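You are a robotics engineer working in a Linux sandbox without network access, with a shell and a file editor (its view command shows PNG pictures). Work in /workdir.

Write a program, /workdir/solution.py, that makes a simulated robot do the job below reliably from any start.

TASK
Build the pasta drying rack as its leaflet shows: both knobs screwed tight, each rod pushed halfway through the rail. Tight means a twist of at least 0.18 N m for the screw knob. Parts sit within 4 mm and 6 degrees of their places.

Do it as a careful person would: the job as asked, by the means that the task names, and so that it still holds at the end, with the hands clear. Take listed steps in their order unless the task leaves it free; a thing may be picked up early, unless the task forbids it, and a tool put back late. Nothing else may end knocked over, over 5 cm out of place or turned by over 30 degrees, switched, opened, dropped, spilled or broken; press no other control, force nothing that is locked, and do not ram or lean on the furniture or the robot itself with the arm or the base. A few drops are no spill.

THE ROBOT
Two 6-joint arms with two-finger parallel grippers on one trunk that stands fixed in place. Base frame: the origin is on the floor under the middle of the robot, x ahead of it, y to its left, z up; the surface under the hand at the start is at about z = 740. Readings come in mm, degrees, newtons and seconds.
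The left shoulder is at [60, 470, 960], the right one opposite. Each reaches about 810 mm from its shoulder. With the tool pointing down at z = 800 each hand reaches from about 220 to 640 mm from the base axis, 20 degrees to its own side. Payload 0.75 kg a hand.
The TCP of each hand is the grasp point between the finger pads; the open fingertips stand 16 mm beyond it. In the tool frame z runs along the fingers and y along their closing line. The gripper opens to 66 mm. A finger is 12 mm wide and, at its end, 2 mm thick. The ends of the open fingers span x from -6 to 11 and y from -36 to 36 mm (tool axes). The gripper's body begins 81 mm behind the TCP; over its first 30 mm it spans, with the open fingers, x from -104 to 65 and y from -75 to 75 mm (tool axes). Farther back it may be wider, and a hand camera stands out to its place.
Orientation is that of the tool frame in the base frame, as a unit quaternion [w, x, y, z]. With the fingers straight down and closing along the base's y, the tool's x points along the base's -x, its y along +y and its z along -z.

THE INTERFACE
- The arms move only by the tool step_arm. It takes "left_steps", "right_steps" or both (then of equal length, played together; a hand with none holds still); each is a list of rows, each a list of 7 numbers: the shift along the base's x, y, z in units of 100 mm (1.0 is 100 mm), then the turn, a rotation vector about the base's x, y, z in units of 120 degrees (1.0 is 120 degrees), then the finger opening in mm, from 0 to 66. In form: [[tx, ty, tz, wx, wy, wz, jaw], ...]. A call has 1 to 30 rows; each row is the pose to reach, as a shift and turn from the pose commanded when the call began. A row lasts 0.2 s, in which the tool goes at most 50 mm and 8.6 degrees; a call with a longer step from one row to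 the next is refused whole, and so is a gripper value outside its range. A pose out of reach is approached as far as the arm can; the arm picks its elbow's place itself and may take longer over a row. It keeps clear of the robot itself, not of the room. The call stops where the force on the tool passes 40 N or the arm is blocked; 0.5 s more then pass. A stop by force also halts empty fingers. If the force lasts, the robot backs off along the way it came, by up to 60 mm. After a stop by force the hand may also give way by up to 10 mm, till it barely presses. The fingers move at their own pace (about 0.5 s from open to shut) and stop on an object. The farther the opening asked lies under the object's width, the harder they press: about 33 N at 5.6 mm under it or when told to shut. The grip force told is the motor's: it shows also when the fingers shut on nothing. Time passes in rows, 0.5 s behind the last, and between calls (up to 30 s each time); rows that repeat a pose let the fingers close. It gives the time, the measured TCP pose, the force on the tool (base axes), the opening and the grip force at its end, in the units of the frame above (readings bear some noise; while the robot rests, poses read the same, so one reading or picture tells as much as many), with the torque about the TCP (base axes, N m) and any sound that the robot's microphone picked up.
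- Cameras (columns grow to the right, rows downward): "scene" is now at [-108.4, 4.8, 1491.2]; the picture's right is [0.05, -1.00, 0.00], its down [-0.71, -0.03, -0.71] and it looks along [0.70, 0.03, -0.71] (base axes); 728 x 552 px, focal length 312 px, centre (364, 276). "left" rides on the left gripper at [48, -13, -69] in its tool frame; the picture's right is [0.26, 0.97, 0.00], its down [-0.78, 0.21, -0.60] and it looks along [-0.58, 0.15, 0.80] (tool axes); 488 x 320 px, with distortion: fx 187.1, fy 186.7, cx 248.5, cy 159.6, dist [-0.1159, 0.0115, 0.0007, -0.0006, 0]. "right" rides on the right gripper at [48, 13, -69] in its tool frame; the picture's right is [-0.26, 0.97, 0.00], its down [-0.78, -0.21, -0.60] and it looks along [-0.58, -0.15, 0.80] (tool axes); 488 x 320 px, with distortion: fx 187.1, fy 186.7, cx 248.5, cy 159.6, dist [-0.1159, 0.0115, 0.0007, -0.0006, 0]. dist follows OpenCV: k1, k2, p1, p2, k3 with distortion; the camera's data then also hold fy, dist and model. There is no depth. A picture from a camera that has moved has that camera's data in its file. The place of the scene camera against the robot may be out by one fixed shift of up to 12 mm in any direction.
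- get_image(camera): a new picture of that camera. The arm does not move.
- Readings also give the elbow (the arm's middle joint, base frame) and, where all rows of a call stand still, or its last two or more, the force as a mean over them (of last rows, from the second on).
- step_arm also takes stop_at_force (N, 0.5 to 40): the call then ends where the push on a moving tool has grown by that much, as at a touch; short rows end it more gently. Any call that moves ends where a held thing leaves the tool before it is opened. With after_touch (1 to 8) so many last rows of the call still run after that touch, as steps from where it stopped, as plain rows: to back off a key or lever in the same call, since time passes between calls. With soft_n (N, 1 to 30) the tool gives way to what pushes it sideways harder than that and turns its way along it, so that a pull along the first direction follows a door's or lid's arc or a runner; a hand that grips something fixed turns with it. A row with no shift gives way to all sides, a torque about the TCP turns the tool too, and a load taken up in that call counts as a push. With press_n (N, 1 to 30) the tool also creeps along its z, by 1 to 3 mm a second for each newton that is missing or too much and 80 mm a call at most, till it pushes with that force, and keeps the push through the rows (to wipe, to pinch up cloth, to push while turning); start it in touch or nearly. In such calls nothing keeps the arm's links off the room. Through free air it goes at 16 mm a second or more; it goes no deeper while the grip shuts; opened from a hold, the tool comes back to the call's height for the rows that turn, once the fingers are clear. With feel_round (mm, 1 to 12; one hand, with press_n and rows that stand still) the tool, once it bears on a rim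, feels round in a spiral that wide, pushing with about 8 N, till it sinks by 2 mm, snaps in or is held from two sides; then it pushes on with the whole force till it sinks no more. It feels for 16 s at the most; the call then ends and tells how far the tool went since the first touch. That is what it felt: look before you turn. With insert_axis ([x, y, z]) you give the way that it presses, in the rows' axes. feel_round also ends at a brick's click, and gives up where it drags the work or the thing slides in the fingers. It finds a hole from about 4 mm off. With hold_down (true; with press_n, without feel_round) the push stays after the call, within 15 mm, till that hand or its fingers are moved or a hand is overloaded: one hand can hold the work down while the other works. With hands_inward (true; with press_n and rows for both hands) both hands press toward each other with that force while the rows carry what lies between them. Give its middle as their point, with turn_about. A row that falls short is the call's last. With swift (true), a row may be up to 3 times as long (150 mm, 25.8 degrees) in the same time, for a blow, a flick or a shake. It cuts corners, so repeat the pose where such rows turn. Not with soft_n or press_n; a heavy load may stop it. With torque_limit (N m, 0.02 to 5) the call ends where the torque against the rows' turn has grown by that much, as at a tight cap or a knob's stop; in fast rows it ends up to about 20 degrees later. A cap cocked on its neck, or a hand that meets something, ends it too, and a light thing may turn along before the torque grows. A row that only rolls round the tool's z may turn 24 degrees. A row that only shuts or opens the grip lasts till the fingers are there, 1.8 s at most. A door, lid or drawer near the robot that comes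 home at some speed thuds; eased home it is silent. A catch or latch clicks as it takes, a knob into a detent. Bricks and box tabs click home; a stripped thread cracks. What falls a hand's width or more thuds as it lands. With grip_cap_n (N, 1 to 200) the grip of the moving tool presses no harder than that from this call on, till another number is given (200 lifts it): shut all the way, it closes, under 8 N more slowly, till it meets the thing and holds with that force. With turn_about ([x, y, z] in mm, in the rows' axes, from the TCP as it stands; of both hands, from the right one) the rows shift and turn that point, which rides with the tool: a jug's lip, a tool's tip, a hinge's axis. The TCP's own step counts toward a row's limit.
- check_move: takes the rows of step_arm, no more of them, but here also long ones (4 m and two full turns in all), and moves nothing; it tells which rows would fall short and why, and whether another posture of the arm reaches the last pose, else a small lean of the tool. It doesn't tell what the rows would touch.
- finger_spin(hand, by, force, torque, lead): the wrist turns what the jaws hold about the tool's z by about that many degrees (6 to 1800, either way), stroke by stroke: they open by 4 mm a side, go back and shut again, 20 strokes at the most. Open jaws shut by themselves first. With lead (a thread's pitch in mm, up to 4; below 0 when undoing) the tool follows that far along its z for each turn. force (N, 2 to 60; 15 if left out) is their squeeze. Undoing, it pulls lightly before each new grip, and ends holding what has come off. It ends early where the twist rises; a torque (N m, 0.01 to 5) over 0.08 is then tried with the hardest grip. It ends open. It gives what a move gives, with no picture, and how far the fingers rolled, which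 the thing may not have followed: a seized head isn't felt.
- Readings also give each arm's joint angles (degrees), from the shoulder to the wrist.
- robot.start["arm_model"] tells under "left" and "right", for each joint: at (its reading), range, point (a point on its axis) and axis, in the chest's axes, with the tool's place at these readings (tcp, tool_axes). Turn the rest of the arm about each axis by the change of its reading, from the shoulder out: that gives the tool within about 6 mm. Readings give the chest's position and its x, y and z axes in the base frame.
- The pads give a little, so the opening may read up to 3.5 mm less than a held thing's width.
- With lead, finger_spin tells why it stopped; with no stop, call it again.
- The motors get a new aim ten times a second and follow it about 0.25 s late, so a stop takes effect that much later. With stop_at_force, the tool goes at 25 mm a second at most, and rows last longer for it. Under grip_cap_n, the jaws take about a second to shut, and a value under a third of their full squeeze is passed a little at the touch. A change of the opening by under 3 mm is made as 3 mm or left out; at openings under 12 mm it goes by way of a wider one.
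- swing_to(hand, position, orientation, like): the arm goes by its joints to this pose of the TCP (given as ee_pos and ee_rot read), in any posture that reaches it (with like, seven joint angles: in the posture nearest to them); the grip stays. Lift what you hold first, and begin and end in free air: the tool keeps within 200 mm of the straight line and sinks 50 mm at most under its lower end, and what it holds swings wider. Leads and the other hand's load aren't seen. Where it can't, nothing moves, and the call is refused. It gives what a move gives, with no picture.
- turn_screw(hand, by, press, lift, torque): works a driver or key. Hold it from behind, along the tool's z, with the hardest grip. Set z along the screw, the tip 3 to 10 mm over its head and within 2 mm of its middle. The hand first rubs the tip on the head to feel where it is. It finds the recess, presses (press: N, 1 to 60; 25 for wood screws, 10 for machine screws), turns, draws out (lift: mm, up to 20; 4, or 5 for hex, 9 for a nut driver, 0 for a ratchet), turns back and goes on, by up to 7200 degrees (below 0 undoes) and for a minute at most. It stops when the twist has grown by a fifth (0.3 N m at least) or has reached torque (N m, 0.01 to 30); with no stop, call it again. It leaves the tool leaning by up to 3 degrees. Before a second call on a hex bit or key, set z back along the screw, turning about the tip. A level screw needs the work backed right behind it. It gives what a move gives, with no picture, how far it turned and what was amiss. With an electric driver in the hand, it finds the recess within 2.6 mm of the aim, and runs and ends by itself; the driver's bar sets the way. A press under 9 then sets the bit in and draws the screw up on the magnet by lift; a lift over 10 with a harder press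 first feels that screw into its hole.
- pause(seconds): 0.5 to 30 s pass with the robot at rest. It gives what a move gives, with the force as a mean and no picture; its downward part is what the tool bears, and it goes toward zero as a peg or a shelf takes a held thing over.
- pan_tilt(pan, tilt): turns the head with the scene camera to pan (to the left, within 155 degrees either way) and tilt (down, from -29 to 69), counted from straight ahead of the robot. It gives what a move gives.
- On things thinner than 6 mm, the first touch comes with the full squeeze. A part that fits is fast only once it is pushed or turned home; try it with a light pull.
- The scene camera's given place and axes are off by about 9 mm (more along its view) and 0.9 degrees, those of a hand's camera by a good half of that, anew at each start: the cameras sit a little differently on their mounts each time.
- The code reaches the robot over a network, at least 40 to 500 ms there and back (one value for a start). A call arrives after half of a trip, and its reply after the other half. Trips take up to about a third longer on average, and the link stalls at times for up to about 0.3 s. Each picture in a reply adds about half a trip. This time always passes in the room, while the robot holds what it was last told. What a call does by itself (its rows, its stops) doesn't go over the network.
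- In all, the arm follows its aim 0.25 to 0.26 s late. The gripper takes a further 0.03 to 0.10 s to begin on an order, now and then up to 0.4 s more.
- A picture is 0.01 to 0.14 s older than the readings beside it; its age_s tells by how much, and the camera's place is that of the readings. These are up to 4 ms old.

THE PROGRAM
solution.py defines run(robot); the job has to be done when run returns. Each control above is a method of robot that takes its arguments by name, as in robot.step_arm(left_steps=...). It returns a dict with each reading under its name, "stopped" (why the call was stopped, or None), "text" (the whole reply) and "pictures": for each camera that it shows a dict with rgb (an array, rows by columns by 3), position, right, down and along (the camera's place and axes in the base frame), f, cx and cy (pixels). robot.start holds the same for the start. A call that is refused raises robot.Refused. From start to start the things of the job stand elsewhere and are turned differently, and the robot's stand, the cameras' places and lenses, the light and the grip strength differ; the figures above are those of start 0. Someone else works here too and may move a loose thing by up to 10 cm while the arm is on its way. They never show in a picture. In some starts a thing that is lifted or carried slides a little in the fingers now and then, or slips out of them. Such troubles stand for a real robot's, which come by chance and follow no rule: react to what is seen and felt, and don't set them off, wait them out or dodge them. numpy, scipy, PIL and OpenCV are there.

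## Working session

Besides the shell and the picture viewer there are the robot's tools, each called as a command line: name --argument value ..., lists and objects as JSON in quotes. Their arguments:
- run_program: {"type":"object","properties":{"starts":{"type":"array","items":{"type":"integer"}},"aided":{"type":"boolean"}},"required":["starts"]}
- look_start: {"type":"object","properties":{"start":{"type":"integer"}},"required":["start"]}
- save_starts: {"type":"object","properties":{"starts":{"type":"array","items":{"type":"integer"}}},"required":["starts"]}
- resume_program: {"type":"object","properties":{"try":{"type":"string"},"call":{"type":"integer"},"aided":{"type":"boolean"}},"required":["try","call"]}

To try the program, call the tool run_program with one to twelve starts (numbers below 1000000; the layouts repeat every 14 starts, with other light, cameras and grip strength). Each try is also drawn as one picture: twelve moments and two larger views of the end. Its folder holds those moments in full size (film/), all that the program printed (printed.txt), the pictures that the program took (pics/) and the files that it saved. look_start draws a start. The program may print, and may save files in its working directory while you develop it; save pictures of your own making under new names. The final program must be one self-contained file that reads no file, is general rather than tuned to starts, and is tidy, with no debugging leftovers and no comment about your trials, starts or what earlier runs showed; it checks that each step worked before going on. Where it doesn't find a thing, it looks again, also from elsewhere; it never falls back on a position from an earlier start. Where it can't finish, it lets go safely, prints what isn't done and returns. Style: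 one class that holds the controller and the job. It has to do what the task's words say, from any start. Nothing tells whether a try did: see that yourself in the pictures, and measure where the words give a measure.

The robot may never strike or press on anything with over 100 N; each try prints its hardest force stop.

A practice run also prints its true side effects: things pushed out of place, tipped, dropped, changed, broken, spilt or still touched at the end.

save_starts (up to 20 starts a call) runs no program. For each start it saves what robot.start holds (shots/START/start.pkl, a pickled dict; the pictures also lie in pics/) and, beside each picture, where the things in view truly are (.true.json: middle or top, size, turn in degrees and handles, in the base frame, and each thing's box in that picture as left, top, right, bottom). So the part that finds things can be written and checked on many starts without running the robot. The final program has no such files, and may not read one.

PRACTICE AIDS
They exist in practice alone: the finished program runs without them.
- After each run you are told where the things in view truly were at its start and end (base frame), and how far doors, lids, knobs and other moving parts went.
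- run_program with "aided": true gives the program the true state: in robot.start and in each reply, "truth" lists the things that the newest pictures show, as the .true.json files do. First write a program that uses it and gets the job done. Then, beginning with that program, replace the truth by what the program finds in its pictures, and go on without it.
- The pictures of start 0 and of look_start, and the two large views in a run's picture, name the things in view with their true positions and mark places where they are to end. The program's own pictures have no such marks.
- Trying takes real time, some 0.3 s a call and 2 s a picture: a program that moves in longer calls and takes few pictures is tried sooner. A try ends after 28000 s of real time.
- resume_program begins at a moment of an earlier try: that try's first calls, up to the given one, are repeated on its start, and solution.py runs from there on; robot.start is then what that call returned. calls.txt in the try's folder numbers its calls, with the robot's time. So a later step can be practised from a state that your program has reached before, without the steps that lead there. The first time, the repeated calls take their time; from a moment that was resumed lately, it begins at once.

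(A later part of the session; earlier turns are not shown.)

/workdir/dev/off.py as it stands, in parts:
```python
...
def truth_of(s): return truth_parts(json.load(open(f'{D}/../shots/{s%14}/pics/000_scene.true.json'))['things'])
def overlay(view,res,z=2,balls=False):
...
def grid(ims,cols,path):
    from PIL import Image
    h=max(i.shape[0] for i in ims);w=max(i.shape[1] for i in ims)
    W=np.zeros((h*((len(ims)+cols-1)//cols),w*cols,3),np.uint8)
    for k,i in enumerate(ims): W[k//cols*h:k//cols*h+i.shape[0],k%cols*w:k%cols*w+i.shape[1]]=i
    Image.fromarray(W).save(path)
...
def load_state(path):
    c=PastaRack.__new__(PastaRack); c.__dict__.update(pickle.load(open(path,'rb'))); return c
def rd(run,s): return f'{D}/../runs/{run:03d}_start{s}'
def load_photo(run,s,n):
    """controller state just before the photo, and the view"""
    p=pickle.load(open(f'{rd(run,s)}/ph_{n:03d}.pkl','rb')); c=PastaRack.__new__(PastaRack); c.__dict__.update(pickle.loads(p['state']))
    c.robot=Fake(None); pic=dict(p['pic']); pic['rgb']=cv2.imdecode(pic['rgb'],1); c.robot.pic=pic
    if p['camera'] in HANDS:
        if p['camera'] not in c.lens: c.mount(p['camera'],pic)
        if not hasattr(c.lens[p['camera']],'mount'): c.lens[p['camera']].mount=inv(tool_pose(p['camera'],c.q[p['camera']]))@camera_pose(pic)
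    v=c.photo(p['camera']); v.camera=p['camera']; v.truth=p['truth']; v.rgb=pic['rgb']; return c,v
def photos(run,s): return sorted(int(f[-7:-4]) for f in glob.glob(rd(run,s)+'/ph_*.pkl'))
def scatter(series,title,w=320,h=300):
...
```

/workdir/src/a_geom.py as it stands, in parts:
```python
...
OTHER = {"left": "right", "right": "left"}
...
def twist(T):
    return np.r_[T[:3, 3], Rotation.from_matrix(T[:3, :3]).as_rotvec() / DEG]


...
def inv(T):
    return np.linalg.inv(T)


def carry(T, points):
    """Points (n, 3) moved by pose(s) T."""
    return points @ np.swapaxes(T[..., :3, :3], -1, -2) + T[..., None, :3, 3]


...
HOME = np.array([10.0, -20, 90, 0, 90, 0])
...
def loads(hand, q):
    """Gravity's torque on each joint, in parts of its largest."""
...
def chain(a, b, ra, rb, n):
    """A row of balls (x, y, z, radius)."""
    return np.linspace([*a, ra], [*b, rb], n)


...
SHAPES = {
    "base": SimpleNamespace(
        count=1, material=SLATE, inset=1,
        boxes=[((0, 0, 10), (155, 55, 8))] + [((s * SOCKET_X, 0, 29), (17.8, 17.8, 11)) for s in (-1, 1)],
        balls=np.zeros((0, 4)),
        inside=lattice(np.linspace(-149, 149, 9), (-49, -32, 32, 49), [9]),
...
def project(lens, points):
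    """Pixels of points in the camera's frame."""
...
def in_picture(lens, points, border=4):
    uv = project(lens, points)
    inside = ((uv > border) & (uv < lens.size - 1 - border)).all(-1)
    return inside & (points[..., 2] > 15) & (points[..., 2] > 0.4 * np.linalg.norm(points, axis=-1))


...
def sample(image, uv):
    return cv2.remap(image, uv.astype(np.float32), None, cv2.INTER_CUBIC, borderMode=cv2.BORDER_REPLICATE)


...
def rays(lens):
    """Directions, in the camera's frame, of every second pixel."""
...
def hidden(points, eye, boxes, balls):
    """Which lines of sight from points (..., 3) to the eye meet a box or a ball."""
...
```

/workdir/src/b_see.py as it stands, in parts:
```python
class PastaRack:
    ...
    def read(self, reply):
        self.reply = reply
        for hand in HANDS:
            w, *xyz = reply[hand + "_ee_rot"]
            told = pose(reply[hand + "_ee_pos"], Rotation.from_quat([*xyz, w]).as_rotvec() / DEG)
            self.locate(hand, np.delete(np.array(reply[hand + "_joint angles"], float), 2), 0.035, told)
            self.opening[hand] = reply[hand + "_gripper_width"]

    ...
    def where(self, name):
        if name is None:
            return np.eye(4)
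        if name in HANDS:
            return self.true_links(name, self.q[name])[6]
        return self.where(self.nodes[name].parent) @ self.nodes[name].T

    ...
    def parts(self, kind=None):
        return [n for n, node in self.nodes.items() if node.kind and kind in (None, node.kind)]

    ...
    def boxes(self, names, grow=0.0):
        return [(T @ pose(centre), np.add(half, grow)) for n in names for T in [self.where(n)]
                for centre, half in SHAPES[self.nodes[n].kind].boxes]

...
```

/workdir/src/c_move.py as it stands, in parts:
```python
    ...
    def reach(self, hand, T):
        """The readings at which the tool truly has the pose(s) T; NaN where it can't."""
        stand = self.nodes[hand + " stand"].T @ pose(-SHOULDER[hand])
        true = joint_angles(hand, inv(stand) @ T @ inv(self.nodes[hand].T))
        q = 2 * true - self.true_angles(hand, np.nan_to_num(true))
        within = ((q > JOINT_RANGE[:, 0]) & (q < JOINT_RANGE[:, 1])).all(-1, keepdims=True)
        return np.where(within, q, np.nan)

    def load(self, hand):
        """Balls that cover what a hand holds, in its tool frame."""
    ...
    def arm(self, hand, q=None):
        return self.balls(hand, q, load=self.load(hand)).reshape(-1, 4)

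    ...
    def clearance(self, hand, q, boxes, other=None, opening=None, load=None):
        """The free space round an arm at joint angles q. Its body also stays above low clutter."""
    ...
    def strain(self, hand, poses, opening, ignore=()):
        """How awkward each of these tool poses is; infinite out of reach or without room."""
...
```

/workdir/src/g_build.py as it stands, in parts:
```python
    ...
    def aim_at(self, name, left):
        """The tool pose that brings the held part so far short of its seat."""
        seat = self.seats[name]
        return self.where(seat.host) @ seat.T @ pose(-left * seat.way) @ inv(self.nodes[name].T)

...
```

View /workdir/dev/m.png

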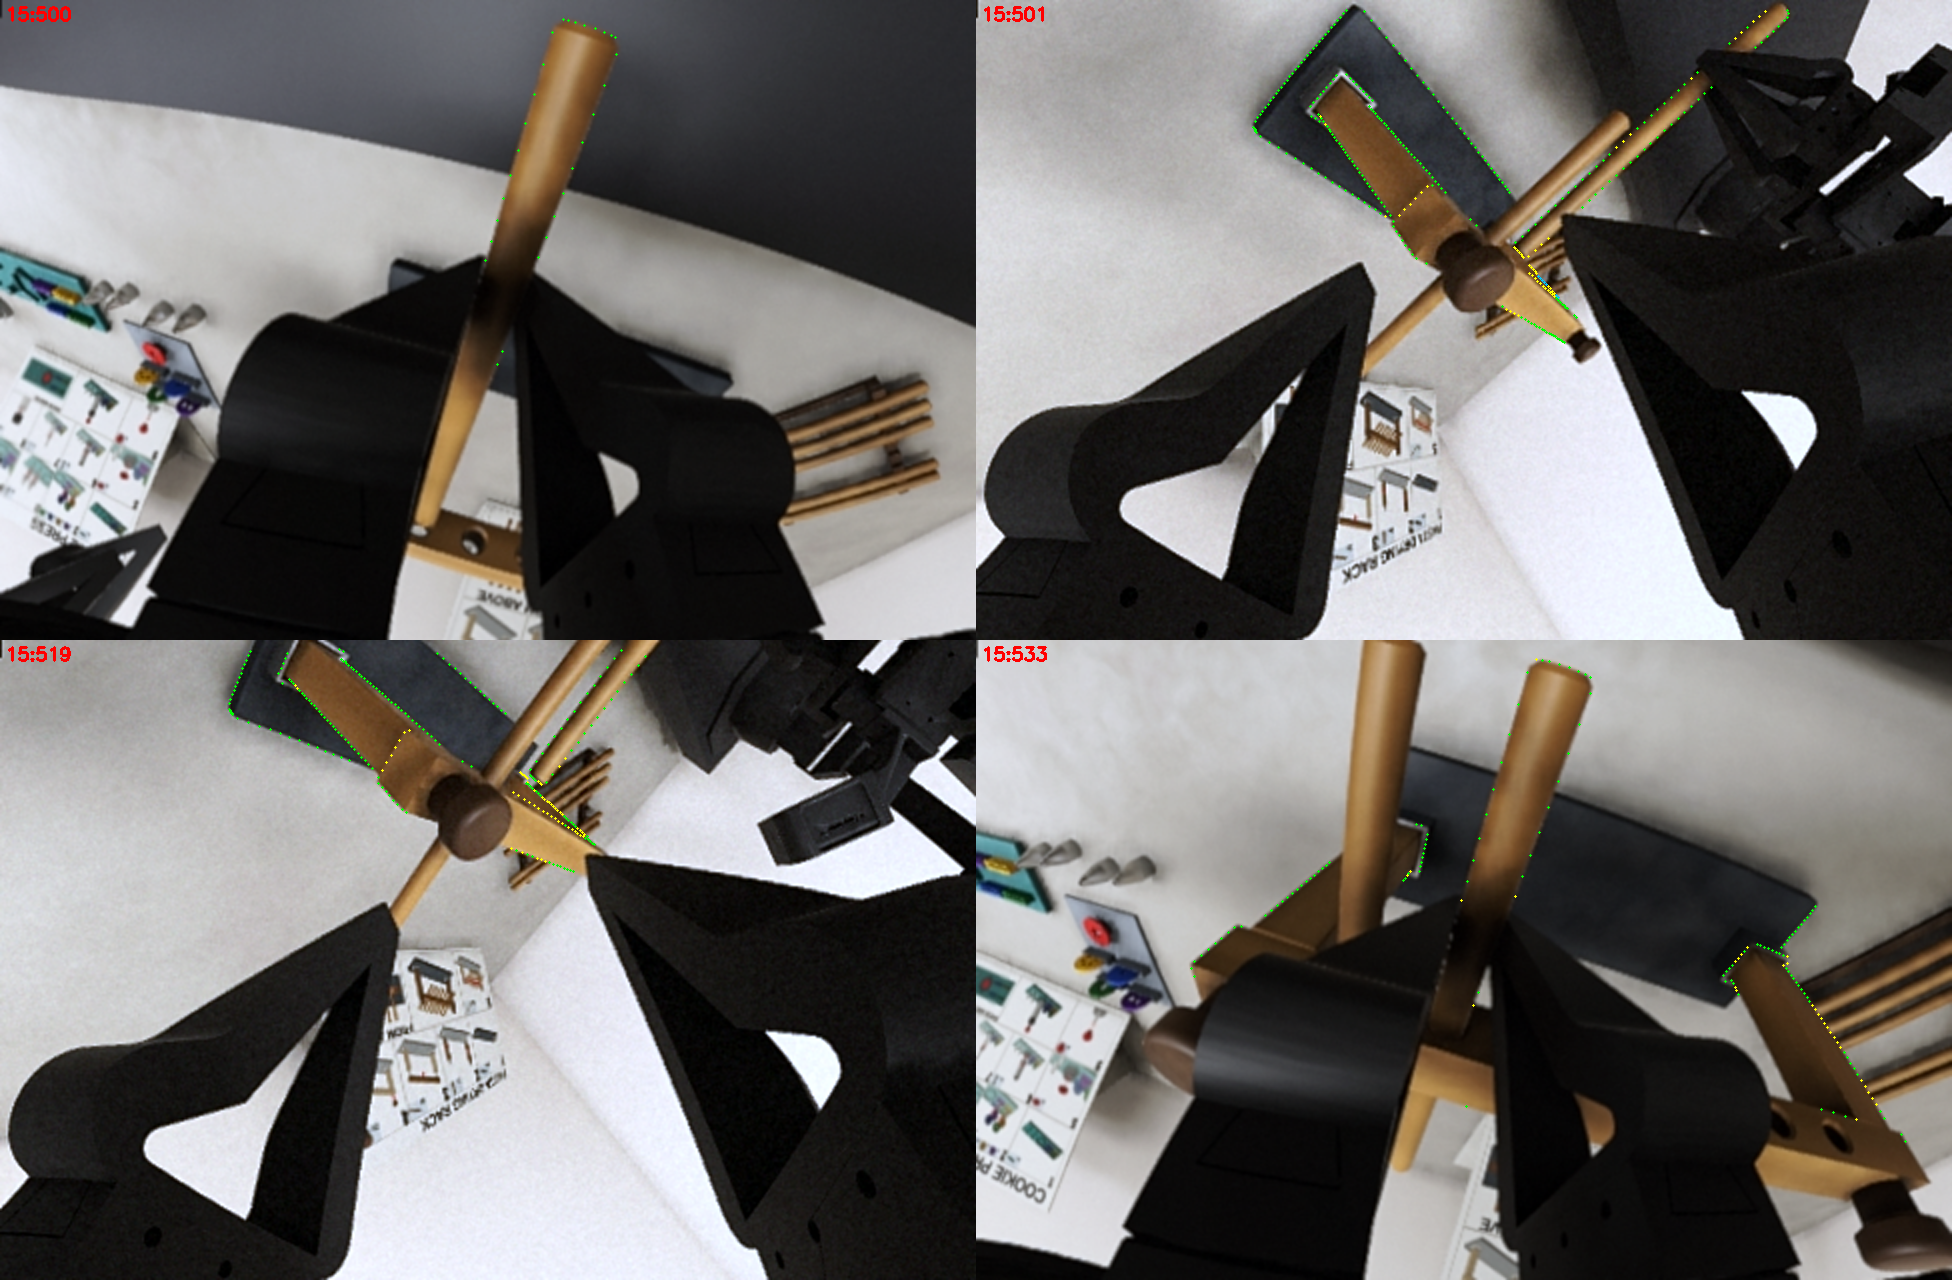

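```bash
cd /workdir/dev && cat > t32.py <<'E'
from off import *
ims=[]
for r,s,n in ((20,15,500),(20,15,519),(20,22,144),(20,15,434)):
    c,v=load_photo(r,s,n); v.image=np.maximum(v.image,0)**.5; print(c.opening)
    ims.append(overlay(v,{},2,True))
grid(ims,2,'m.png')
E
python3 t32.py
```

```text
{'left': 10.6, 'right': 51.8}
{'left': 10.6, 'right': 51.8}
{'left': 55.4, 'right': 25.1}
{'left': 66.0, 'right': 51.8}
```

View /workdir/dev/m.png

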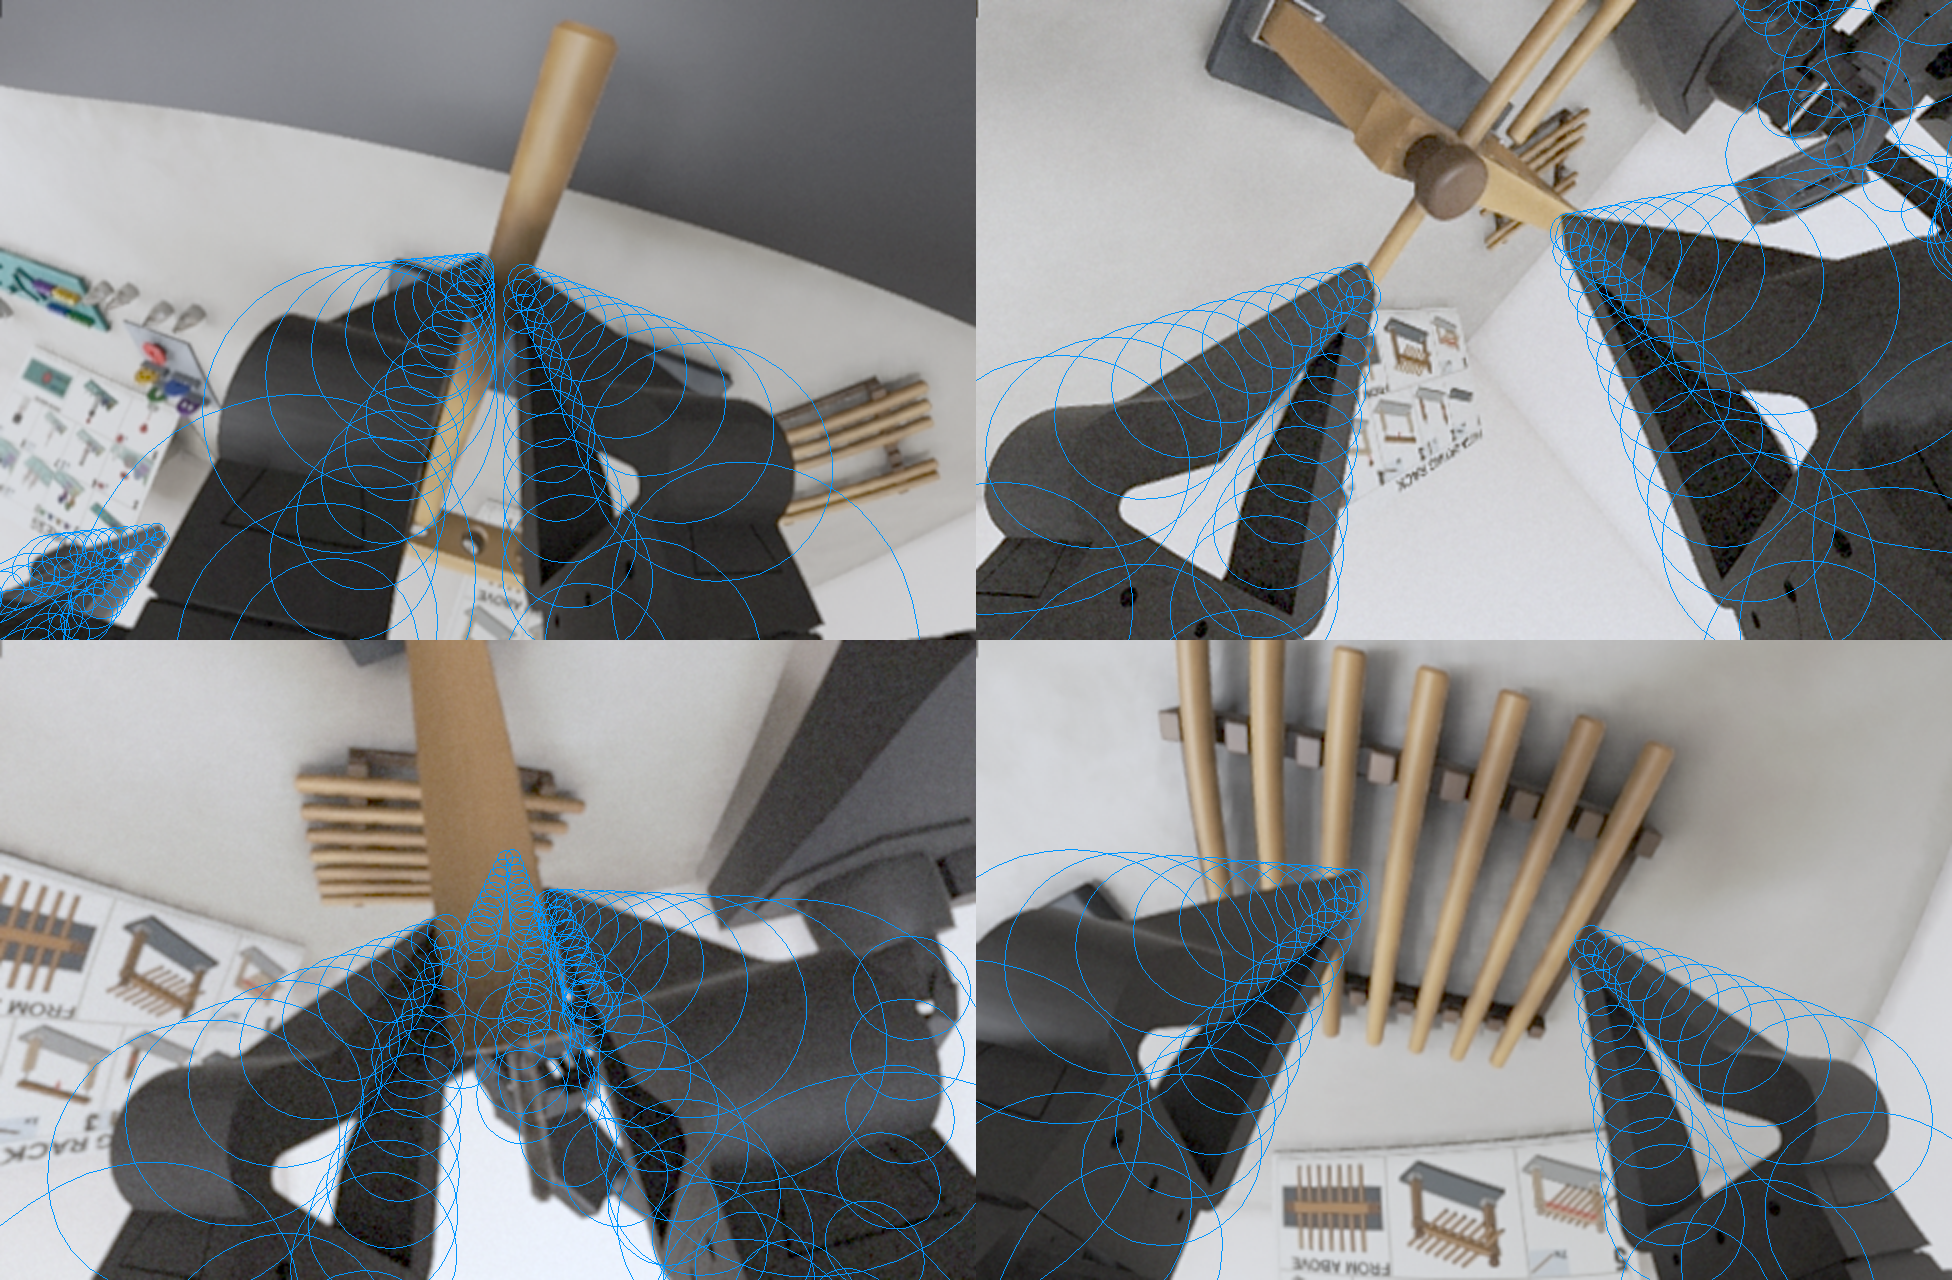

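```bash
cd /workdir/dev && cat > t33.py <<'E'
from off import *
import collections
S=[]
for st in (15,16,22,26):
    G=collections.defaultdict(list); last=load_state(sorted(glob.glob(rd(20,st)+'/ck_*.pkl'),key=lambda f:int(f.split('_')[-1][:-4]))[-1])
    for n in photos(20,st):
        p=pickle.load(open(f'{rd(20,st)}/ph_{n:03d}.pkl','rb'))
        if p['camera']=='scene': continue
        o=pickle.loads(p['state'])['opening'][p['camera']]
        G[p['camera'],round(o/2.5)].append((o,cv2.imdecode(p['pic']['rgb'],1)))
    for (cam,_),L in G.items():
        if len(L)<12: continue
        A=np.array([x[1].mean(-1) for x in L]); m=np.percentile(A,85,axis=0)
        S.append((st,cam,np.mean([x[0] for x in L]),m,last.lens[cam],last.nodes[cam+' camera'].T)); print(st,cam,S[-1][2],len(L),twist(S[-1][5])[:3])
pickle.dump(S,open('sil.pkl','wb'))
grid([np.repeat(np.clip(s[3],0,255).astype(np.uint8)[::2,::2,None],3,2) for s in S],6,'m.png')
E
python3 t33.py
```

```text
15 left 65.88823529411764 17 [ 54.33 -14.11 -77.22]
15 right 65.97692307692309 13 [ 45.48  13.98 -69.37]
15 left 55.80999999999998 30 [ 54.33 -14.11 -77.22]
15 right 25.2375 24 [ 45.48  13.98 -69.37]
15 right 51.81363636363636 110 [ 45.48  13.98 -69.37]
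15 left 21.735294117647058 17 [ 54.33 -14.11 -77.22]
15 left 10.599999999999998 106 [ 54.33 -14.11 -77.22]
16 left 65.93684210526315 19 [ 52.11 -13.25 -63.94]
16 right 65.96470588235294 17 [ 51.34  18.53 -74.09]
16 right 52.19780219780219 91 [ 51.34  18.53 -74.09]
16 right 30.214285714285722 14 [ 51.34  18.53 -74.09]
16 left 55.78965517241378 29 [ 52.11 -13.25 -63.94]
16 right 25.400000000000002 18 [ 51.34  18.53 -74.09]
16 left 21.640000000000004 20 [ 52.11 -13.25 -63.94]
16 left 10.700000000000005 85 [ 52.11 -13.25 -63.94]
22 left 65.832 25 [ 44.38  -9.26 -55.74]
22 right 65.97391304347826 23 [ 51.05  12.61 -68.89]
22 right 51.83600000000001 75 [ 51.05  12.61 -68.89]
22 right 30.05 16 [ 51.05  12.61 -68.89]
22 left 55.41521739130435 46 [ 44.38  -9.26 -55.74]
22 right 25.184615384615384 39 [ 51.05  12.61 -68.89]
22 left 22.212500000000002 16 [ 44.38  -9.26 -55.74]
22 left 10.554285714285715 70 [ 44.38  -9.26 -55.74]
26 left 66.08888888888887 27 [ 50.6  -11.91 -73.34]
26 right 66.00625 32 [ 45.25  13.92 -63.61]
26 left 55.62857142857142 28 [ 50.6  -11.91 -73.34]
26 right 25.2 18 [ 45.25  13.92 -63.61]
26 right 52.10000000000001 65 [ 45.25  13.92 -63.61]
26 right 30.10000000000001 12 [ 45.25  13.92 -63.61]
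26 left 22.08947368421052 19 [ 50.6  -11.91 -73.34]
26 left 10.468421052631578 76 [ 50.6  -11.91 -73.34]
```

View /workdir/dev/m.png

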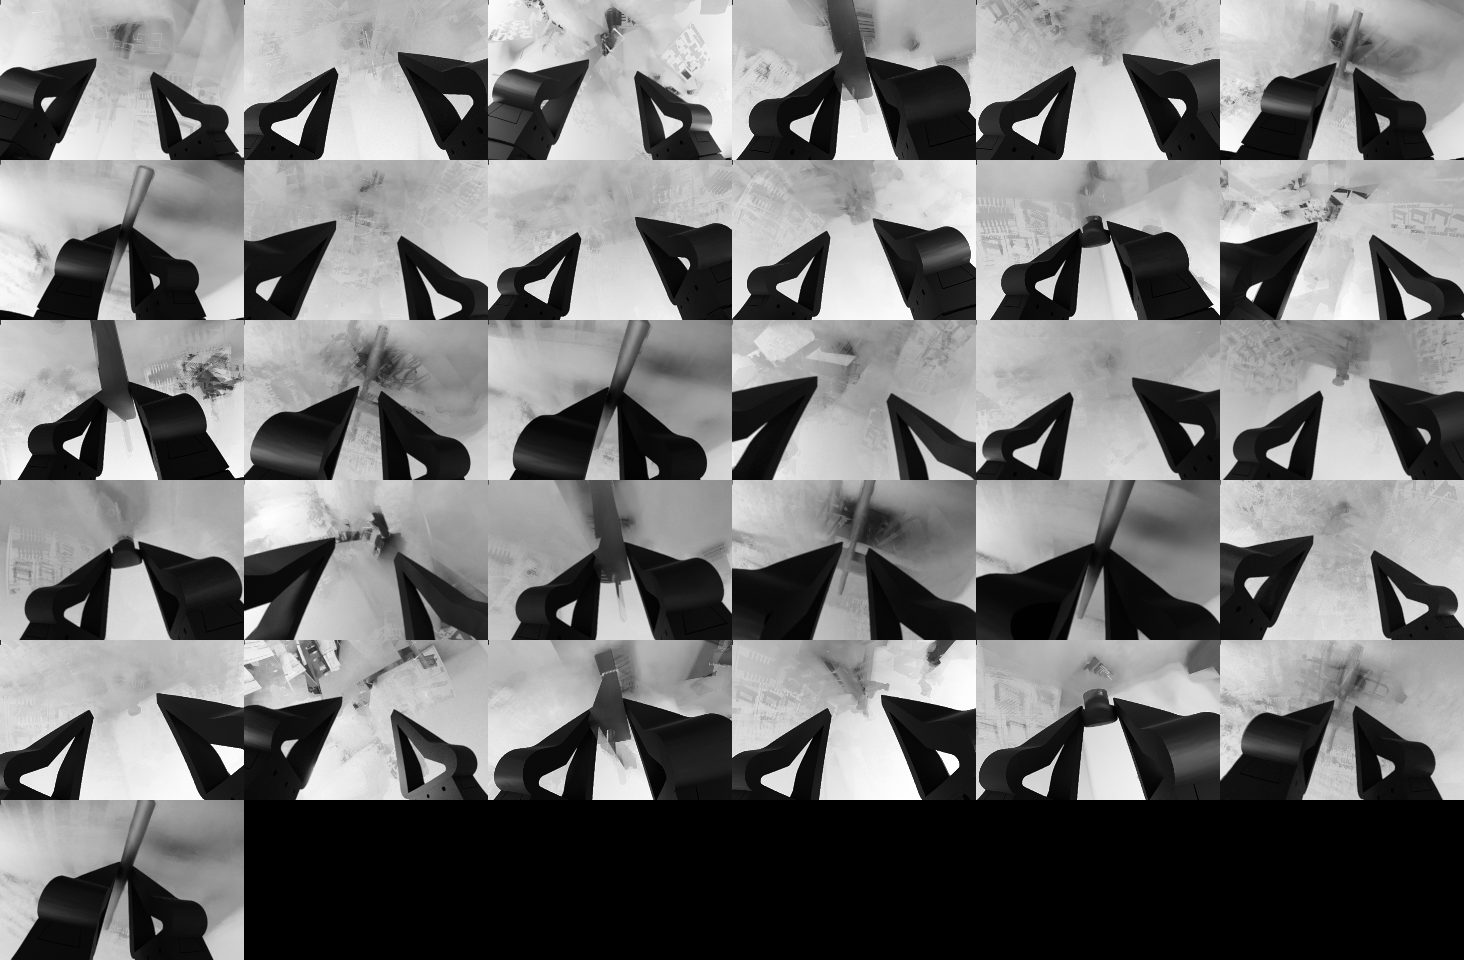

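```bash
cd /workdir/dev && cat > t34.py <<'E'
from off import *
from scipy.optimize import minimize
S=pickle.load(open('sil.pkl','rb'))
D=[]
for st,cam,o,m,lens,T in S:
    R=rays(lens).reshape(160,244,3)[::2,::2].reshape(-1,3)@T[:3,:3].T; mm=m[1::4,1::4].ravel()
    bright=np.percentile(m,80); dark=mm<0.3*bright; light=mm>0.42*bright
    rows=np.repeat(np.arange(80),122)>22
    D.append((o,T[:3,3],R[rows],dark[rows],light[rows],m))
def balls(p,o):
    f=np.vstack([chain((p[0]+p[1]*s,p[2],p[3]),(p[0]+p[4]*s,p[5],p[6]),p[7],p[8],11) for s in (-1,1)]+[chain((p[9]-p[10],p[11],p[12]),(p[9]+p[10],p[11],p[12]),p[13],p[13],3)])
    f[:,1]+=o/2; return np.vstack([f,f*[1,-1,1,1]])
def cover(p,d):
    b=balls(p,d[0]); c=b[:,:3]-d[1]; n=np.linalg.norm(c,axis=1)
    return (np.arcsin(np.minimum(b[:,3]/n,1))-np.arccos(np.clip(d[2]@(c/n[:,None]).T,-1,1))).max(1)
def cost(p,parts=False):
    a=b=0
    for d in D:
        c=1/(1+np.exp(-np.clip(cover(p,d)/0.006,-30,30))); a+=c[d[4]].sum(); b+=(1-c[d[3]]).sum()
    return (a/len(D),b/len(D)) if parts else (a+2.5*b)/len(D)
p0=np.array([2.5,2.5,1.5,13,20,15,-52,4.5,14,0,20,16,-68,14.])
print(cost(p0,1))
r=minimize(cost,p0,method='Powell',options=dict(maxfev=700,xtol=.1)); print(r.x.round(1),cost(r.x,1))
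ims=[]
for d in D[:31:2]:
    im=np.repeat(np.clip(d[5],0,255).astype(np.uint8)[1::4,1::4,None],3,2); c=np.zeros(80*122,bool); c[23*122:]=cover(r.x,d)>0; im[c.reshape(80,122),0]=255; ims.append(cv2.resize(im,None,fx=3,fy=3,interpolation=0))
grid(ims,4,'m.png')
E
time python3 t34.py
```

```text
(np.float64(1095.6097708303525), np.float64(58.998665098118195))
[ -2.   -2.5   5.8  13.6  21.5  18.1 -51.5   8.1  10.7 -13.9  21.   20.6 -63.8  13.8] (np.float64(299.142505631165), np.float64(103.58518748284543))
real	0m46.855s
user	1m5.851s
sys	0m25.373s
```

View /workdir/dev/m.png

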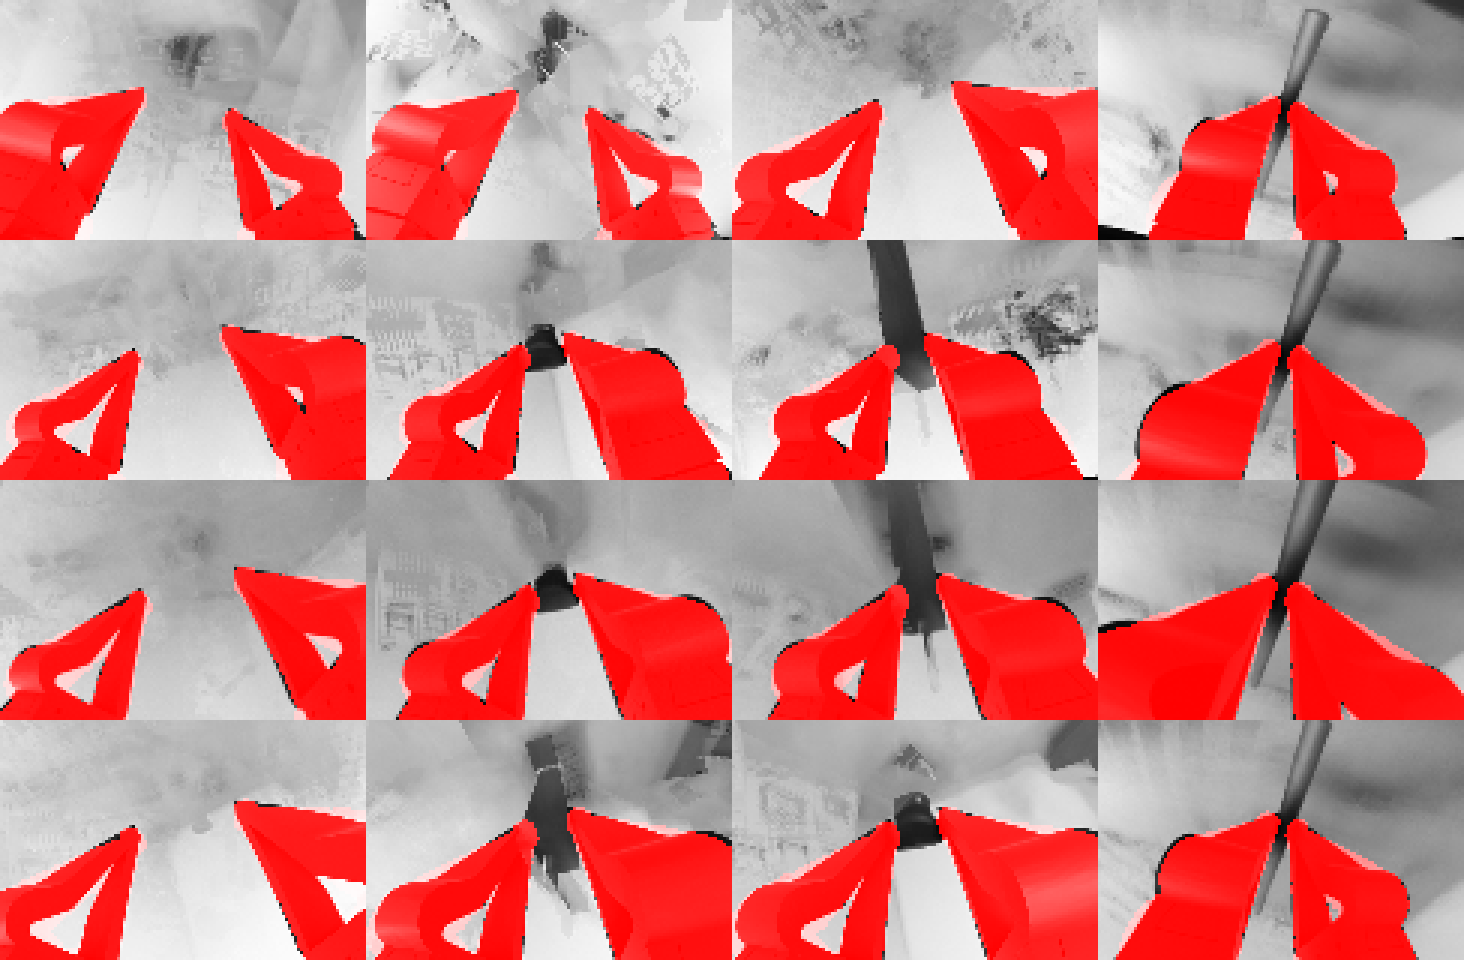

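```bash
cd /workdir/dev && python3 - <<'E'
s=open('t34.py').read()
s=s[:s.index('r=minimize')]+'''
for p in ([2.5,2.5,2,13,20,19,-52,4.5,13,0,20,20,-66,14],[2.5,2.5,2,13,20,19,-52,4.5,12,0,20,21,-66,14],[2.5,2.5,2.5,13,20,20,-52,4.5,13,0,20,21,-66,14],[2.5,2.5,2.5,13,20,19,-52,4.5,12.5,0,18,21,-66,14]): print(p,cost(np.array(p),1))
idx=[4,5,6,8,10,11,12,13]
def full(x): p=p0.copy(); p[2]=2; p[idx]=x; return p
def c2(x): a,b=cost(full(x),1); return a+5*b
r=minimize(c2,[20,19,-52,13,20,20,-66,14],method='Powell',options=dict(maxfev=400,xtol=.1)); print(full(r.x).round(1),cost(full(r.x),1))
'''
exec(s)
E
```

```text
(np.float64(1095.6097708303525), np.float64(58.998665098118195))
[2.5, 2.5, 2, 13, 20, 19, -52, 4.5, 13, 0, 20, 20, -66, 14] (np.float64(936.4286341935427), np.float64(101.14710289614644))
[2.5, 2.5, 2, 13, 20, 19, -52, 4.5, 12, 0, 20, 21, -66, 14] (np.float64(819.976414700071), np.float64(142.15220538220052))
[2.5, 2.5, 2.5, 13, 20, 20, -52, 4.5, 13, 0, 20, 21, -66, 14] (np.float64(942.644046018379), np.float64(129.3353745240248))
[2.5, 2.5, 2.5, 13, 20, 19, -52, 4.5, 12.5, 0, 18, 21, -66, 14] (np.float64(855.10054492356), np.float64(125.12695772270821))
[  2.5   2.5   2.   13.   17.   15.8 -52.8   4.5  12.4   0.    8.1  18.8 -65.4  14.3] (np.float64(496.90589318914544), np.float64(80.62193161700554))
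```

```bash
cd /workdir/dev && cat > t35.py <<'E'
from off import *
def why(c,hand,q,opening=None,load=None):
    out={}
    for n in c.parts():
        if c.nodes[n].parent!=hand: out[n]=c.clearance(hand,q,c.boxes([n]),None,opening,load)
    for n,b in c.fixtures.items(): out[n]=c.clearance(hand,q,[b],None,opening,load)
    out['other']=c.clearance(hand,q,[],c.arm(OTHER[hand]),opening,load); out['table']=c.clearance(hand,q,[],None,opening,load)
    return sorted([(round(float(v),1),k) for k,v in out.items()])[:3]
if __name__=='__main__':
    c=load_state(rd(20,26)+'/ck_685.pkl'); h='left'; g=c.reach(h,c.aim_at('rod 6',153))
    print(c.q[h],g,why(c,h,c.q[h],None,c.load(h)),why(c,h,g,None,c.load(h)),twist(c.aim_at('rod 6',153)))
    for t in np.linspace(0,1,11): print(t,why(c,h,c.q[h]+t*(g-c.q[h]),None,c.load(h)))
    c=load_state(rd(20,27)+'/ck_239.pkl')
    print(c.q[h],c.jaw,twist(c.where(h)),why(c,h,c.q[h],66),why(c,h,HOME,66))
    for t in np.linspace(0,1,11): print(t,why(c,h,c.q[h]+t*(HOME-c.q[h]),66))
    c=load_state(rd(20,26)+'/ck_652.pkl')
    hold=SHAPES['rod'].holds
    for k in (0,1):
        tools=c.where('rod 6')@hold[k].grips
        print(c.reach(h,tools).round(0),c.strain(h,tools,22))
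        print([why(c,h,q,22) for q in c.reach(h,tools)[:2]])
E
python3 t35.py
```

```text
[ -2.    32.5   92.18   6.23  49.18 -64.19] [ 71.38  -3.9  120.28   2.07  49.08  60.95] [(36.4, 'wall'), (40.1, 'back 500'), (60.2, 'back -500')] [(18.5, 'rod 5'), (29.0, 'rail 1'), (36.6, 'post 2')] [172.33 139.87 932.97  14.89 174.91 -15.95]
0.0 [(36.4, 'wall'), (40.1, 'back 500'), (60.2, 'back -500')]
0.1 [(41.7, 'back 500'), (53.1, 'rest, comb 1'), (63.0, 'rest, side 1')]
0.2 [(51.8, 'back 500'), (65.9, 'rest, comb 1'), (81.7, 'rest, side 1')]
0.30000000000000004 [(69.6, 'back 500'), (81.8, 'rest, comb 1'), (96.7, 'rest, side -1')]
0.4 [(57.1, 'knob 1'), (63.0, 'rail 1'), (73.6, 'post 2')]
0.5 [(19.4, 'knob 1'), (36.9, 'rail 1'), (40.5, 'post 2')]
0.6000000000000001 [(7.7, 'knob 1'), (11.8, 'rail 1'), (20.5, 'post 2')]
0.7000000000000001 [(-7.0, 'post 2'), (3.1, 'rail 1'), (25.6, 'knob 1')]
0.8 [(-7.0, 'rail 1'), (-0.5, 'post 2'), (17.8, 'knob 1')]
0.9 [(-7.0, 'rail 1'), (15.4, 'post 2'), (18.7, 'rod 5')]
1.0 [(18.5, 'rod 5'), (29.0, 'rail 1'), (36.6, 'post 2')]
[  71.16   -7.87  137.62 -114.99   29.99  133.7 ] {'left': 66.0, 'right': 66.0} [265.17 108.17 996.77  35.83 109.59 -31.07] [(27.6, 'wall'), (99.4, 'rail 1'), (105.7, 'post 1')] [(44.6, 'wall'), (328.5, 'rail 1'), (334.2, 'post 1')]
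0.0 [(27.6, 'wall'), (99.4, 'rail 1'), (105.7, 'post 1')]
0.1 [(23.6, 'wall'), (96.0, 'post 1'), (97.6, 'rail 1')]
0.2 [(20.7, 'wall'), (110.4, 'post 1'), (117.8, 'rail 1')]
0.30000000000000004 [(19.1, 'wall'), (142.6, 'post 1'), (144.7, 'rail 1')]
0.4 [(18.8, 'wall'), (174.9, 'rail 1'), (175.8, 'post 1')]
0.5 [(20.0, 'wall'), (207.5, 'rail 1'), (210.4, 'post 1')]
0.6000000000000001 [(22.7, 'wall'), (239.1, 'rail 1'), (243.2, 'post 1')]
0.7000000000000001 [(27.1, 'wall'), (268.4, 'rail 1'), (273.2, 'post 1')]
0.8 [(33.1, 'wall'), (293.3, 'rail 1'), (299.7, 'post 1')]
0.9 [(40.7, 'wall'), (309.3, 'rail 1'), (316.1, 'post 1')]
1.0 [(44.6, 'wall'), (328.5, 'rail 1'), (334.2, 'post 1')]
[[  14.   17.  135.   -4.   20.   27.]
 [  15.   16.  138.  -13.   13.   38.]
 [  nan   nan   nan   nan   nan   nan]
 [  nan   nan   nan   nan   nan   nan]
 [  nan   nan   nan   nan   nan   nan]
 [  23.   17.  151. -130.   17.  161.]
 [  nan   nan   nan   nan   nan   nan]] [inf inf inf inf inf inf inf]
[[(-1.2, 'rest, side 1'), (2.0, 'rod 6'), (3.1, 'rest, comb -1')], [(-1.5, 'rest, side 1'), (2.0, 'rod 6'), (2.1, 'rest, comb -1')]]
[[   7.   31.  107.    3.   43. -165.]
 [   6.   33.  103.    4.   50. -167.]
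 [   5.   36.   98.    5.   57. -168.]
 [   5.   39.   94.    6.   63. -169.]
 [   4.   42.   89.    7.   70. -169.]
 [   4.   46.   84.    8.   77. -169.]
 [   4.   49.   79.    8.   83. -170.]] [inf inf inf inf inf inf inf]
[[(-1.1, 'rest, side 1'), (2.0, 'rod 6'), (4.9, 'rest, comb 1')], [(-1.4, 'rest, side 1'), (2.0, 'rod 6'), (3.9, 'rest, comb 1')]]
```

```bash
cd /workdir/dev && cat > t36.py <<'E'
from off import *
ser=[[],[],[]]; crops=[]
for st in (15,16,17,19,22,23,26,27):
    for n in photos(20,st):
        if n>60 and st not in (22,23,27) or n>420: continue
        f=f'{rd(20,st)}/fit_{n:03d}.pkl'
        if not os.path.exists(f): continue
        T,balls,res=pickle.load(open(f,'rb')); ks=[k for k in res if k.startswith('knob') and res[k].shown>20]
        if not ks: continue
        c,v=load_photo(20,st,n)
        for k in ks:
            if c.nodes[k].parent is not None: continue
            P=carry(res[k].T,SHAPES['knob'].inside); real=min(np.linalg.norm(t[:2,3]-P.mean(0)[:2]) for kk,t in truth_of(st) if kk=='knob')<20
            if not real and not (k=='knob 2' and st in (22,23,27) and (st!=22 or n>380)): continue
            if n>60 and real: continue
            P=P[~hidden(P,v.T[:3,3],c.boxes([m for m in c.parts() if m!=k]),balls)]; L=carry(inv(v.T),P); L=L[in_picture(v.lens,L)]
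            if len(L)<5: continue
            uv=project(v.lens,L); col=sample(v.image,uv[None])[0]; ser[0 if real else 1].append(col)
            u,w=uv.mean(0).astype(int); r=int(30*v.lens.focal[0]/L[0,2])
            if u>r and w>r and np.random.rand()<(.5 if real else .6): 
                im=cv2.resize(np.clip(v.image[w-r:w+r,u-r:u+r]*200,0,255).astype(np.uint8),(80,80),interpolation=0); cv2.putText(im,f'{st}:{n}',(0,10),0,.35,(0,0,255) if real else (255,0,0)); crops.append((not real,im))
def feats(c):
    r,g,b=c.T; l=(r+g+b)/3; return l,(r-g)/(3*l+.1),(g-b)/(3*l+.1)
A=feats(np.vstack(ser[0])); B=feats(np.vstack(ser[1]))
P=[scatter([(B[i],B[j],(255,0,0)),(A[i],A[j],(0,0,255))],t,480,400) for i,j,t in ((0,1,'light-red'),(0,2,'light-yellow'),(1,2,'red-yellow'))]
grid([c for _,c in sorted(crops,key=lambda x:x[0])][-108:],18,'m2.png')
from PIL import Image
grid([np.hstack(P),np.array(Image.open('m2.png'))],1,'m.png')
E
python3 t36.py
```

```text
(no output)
```

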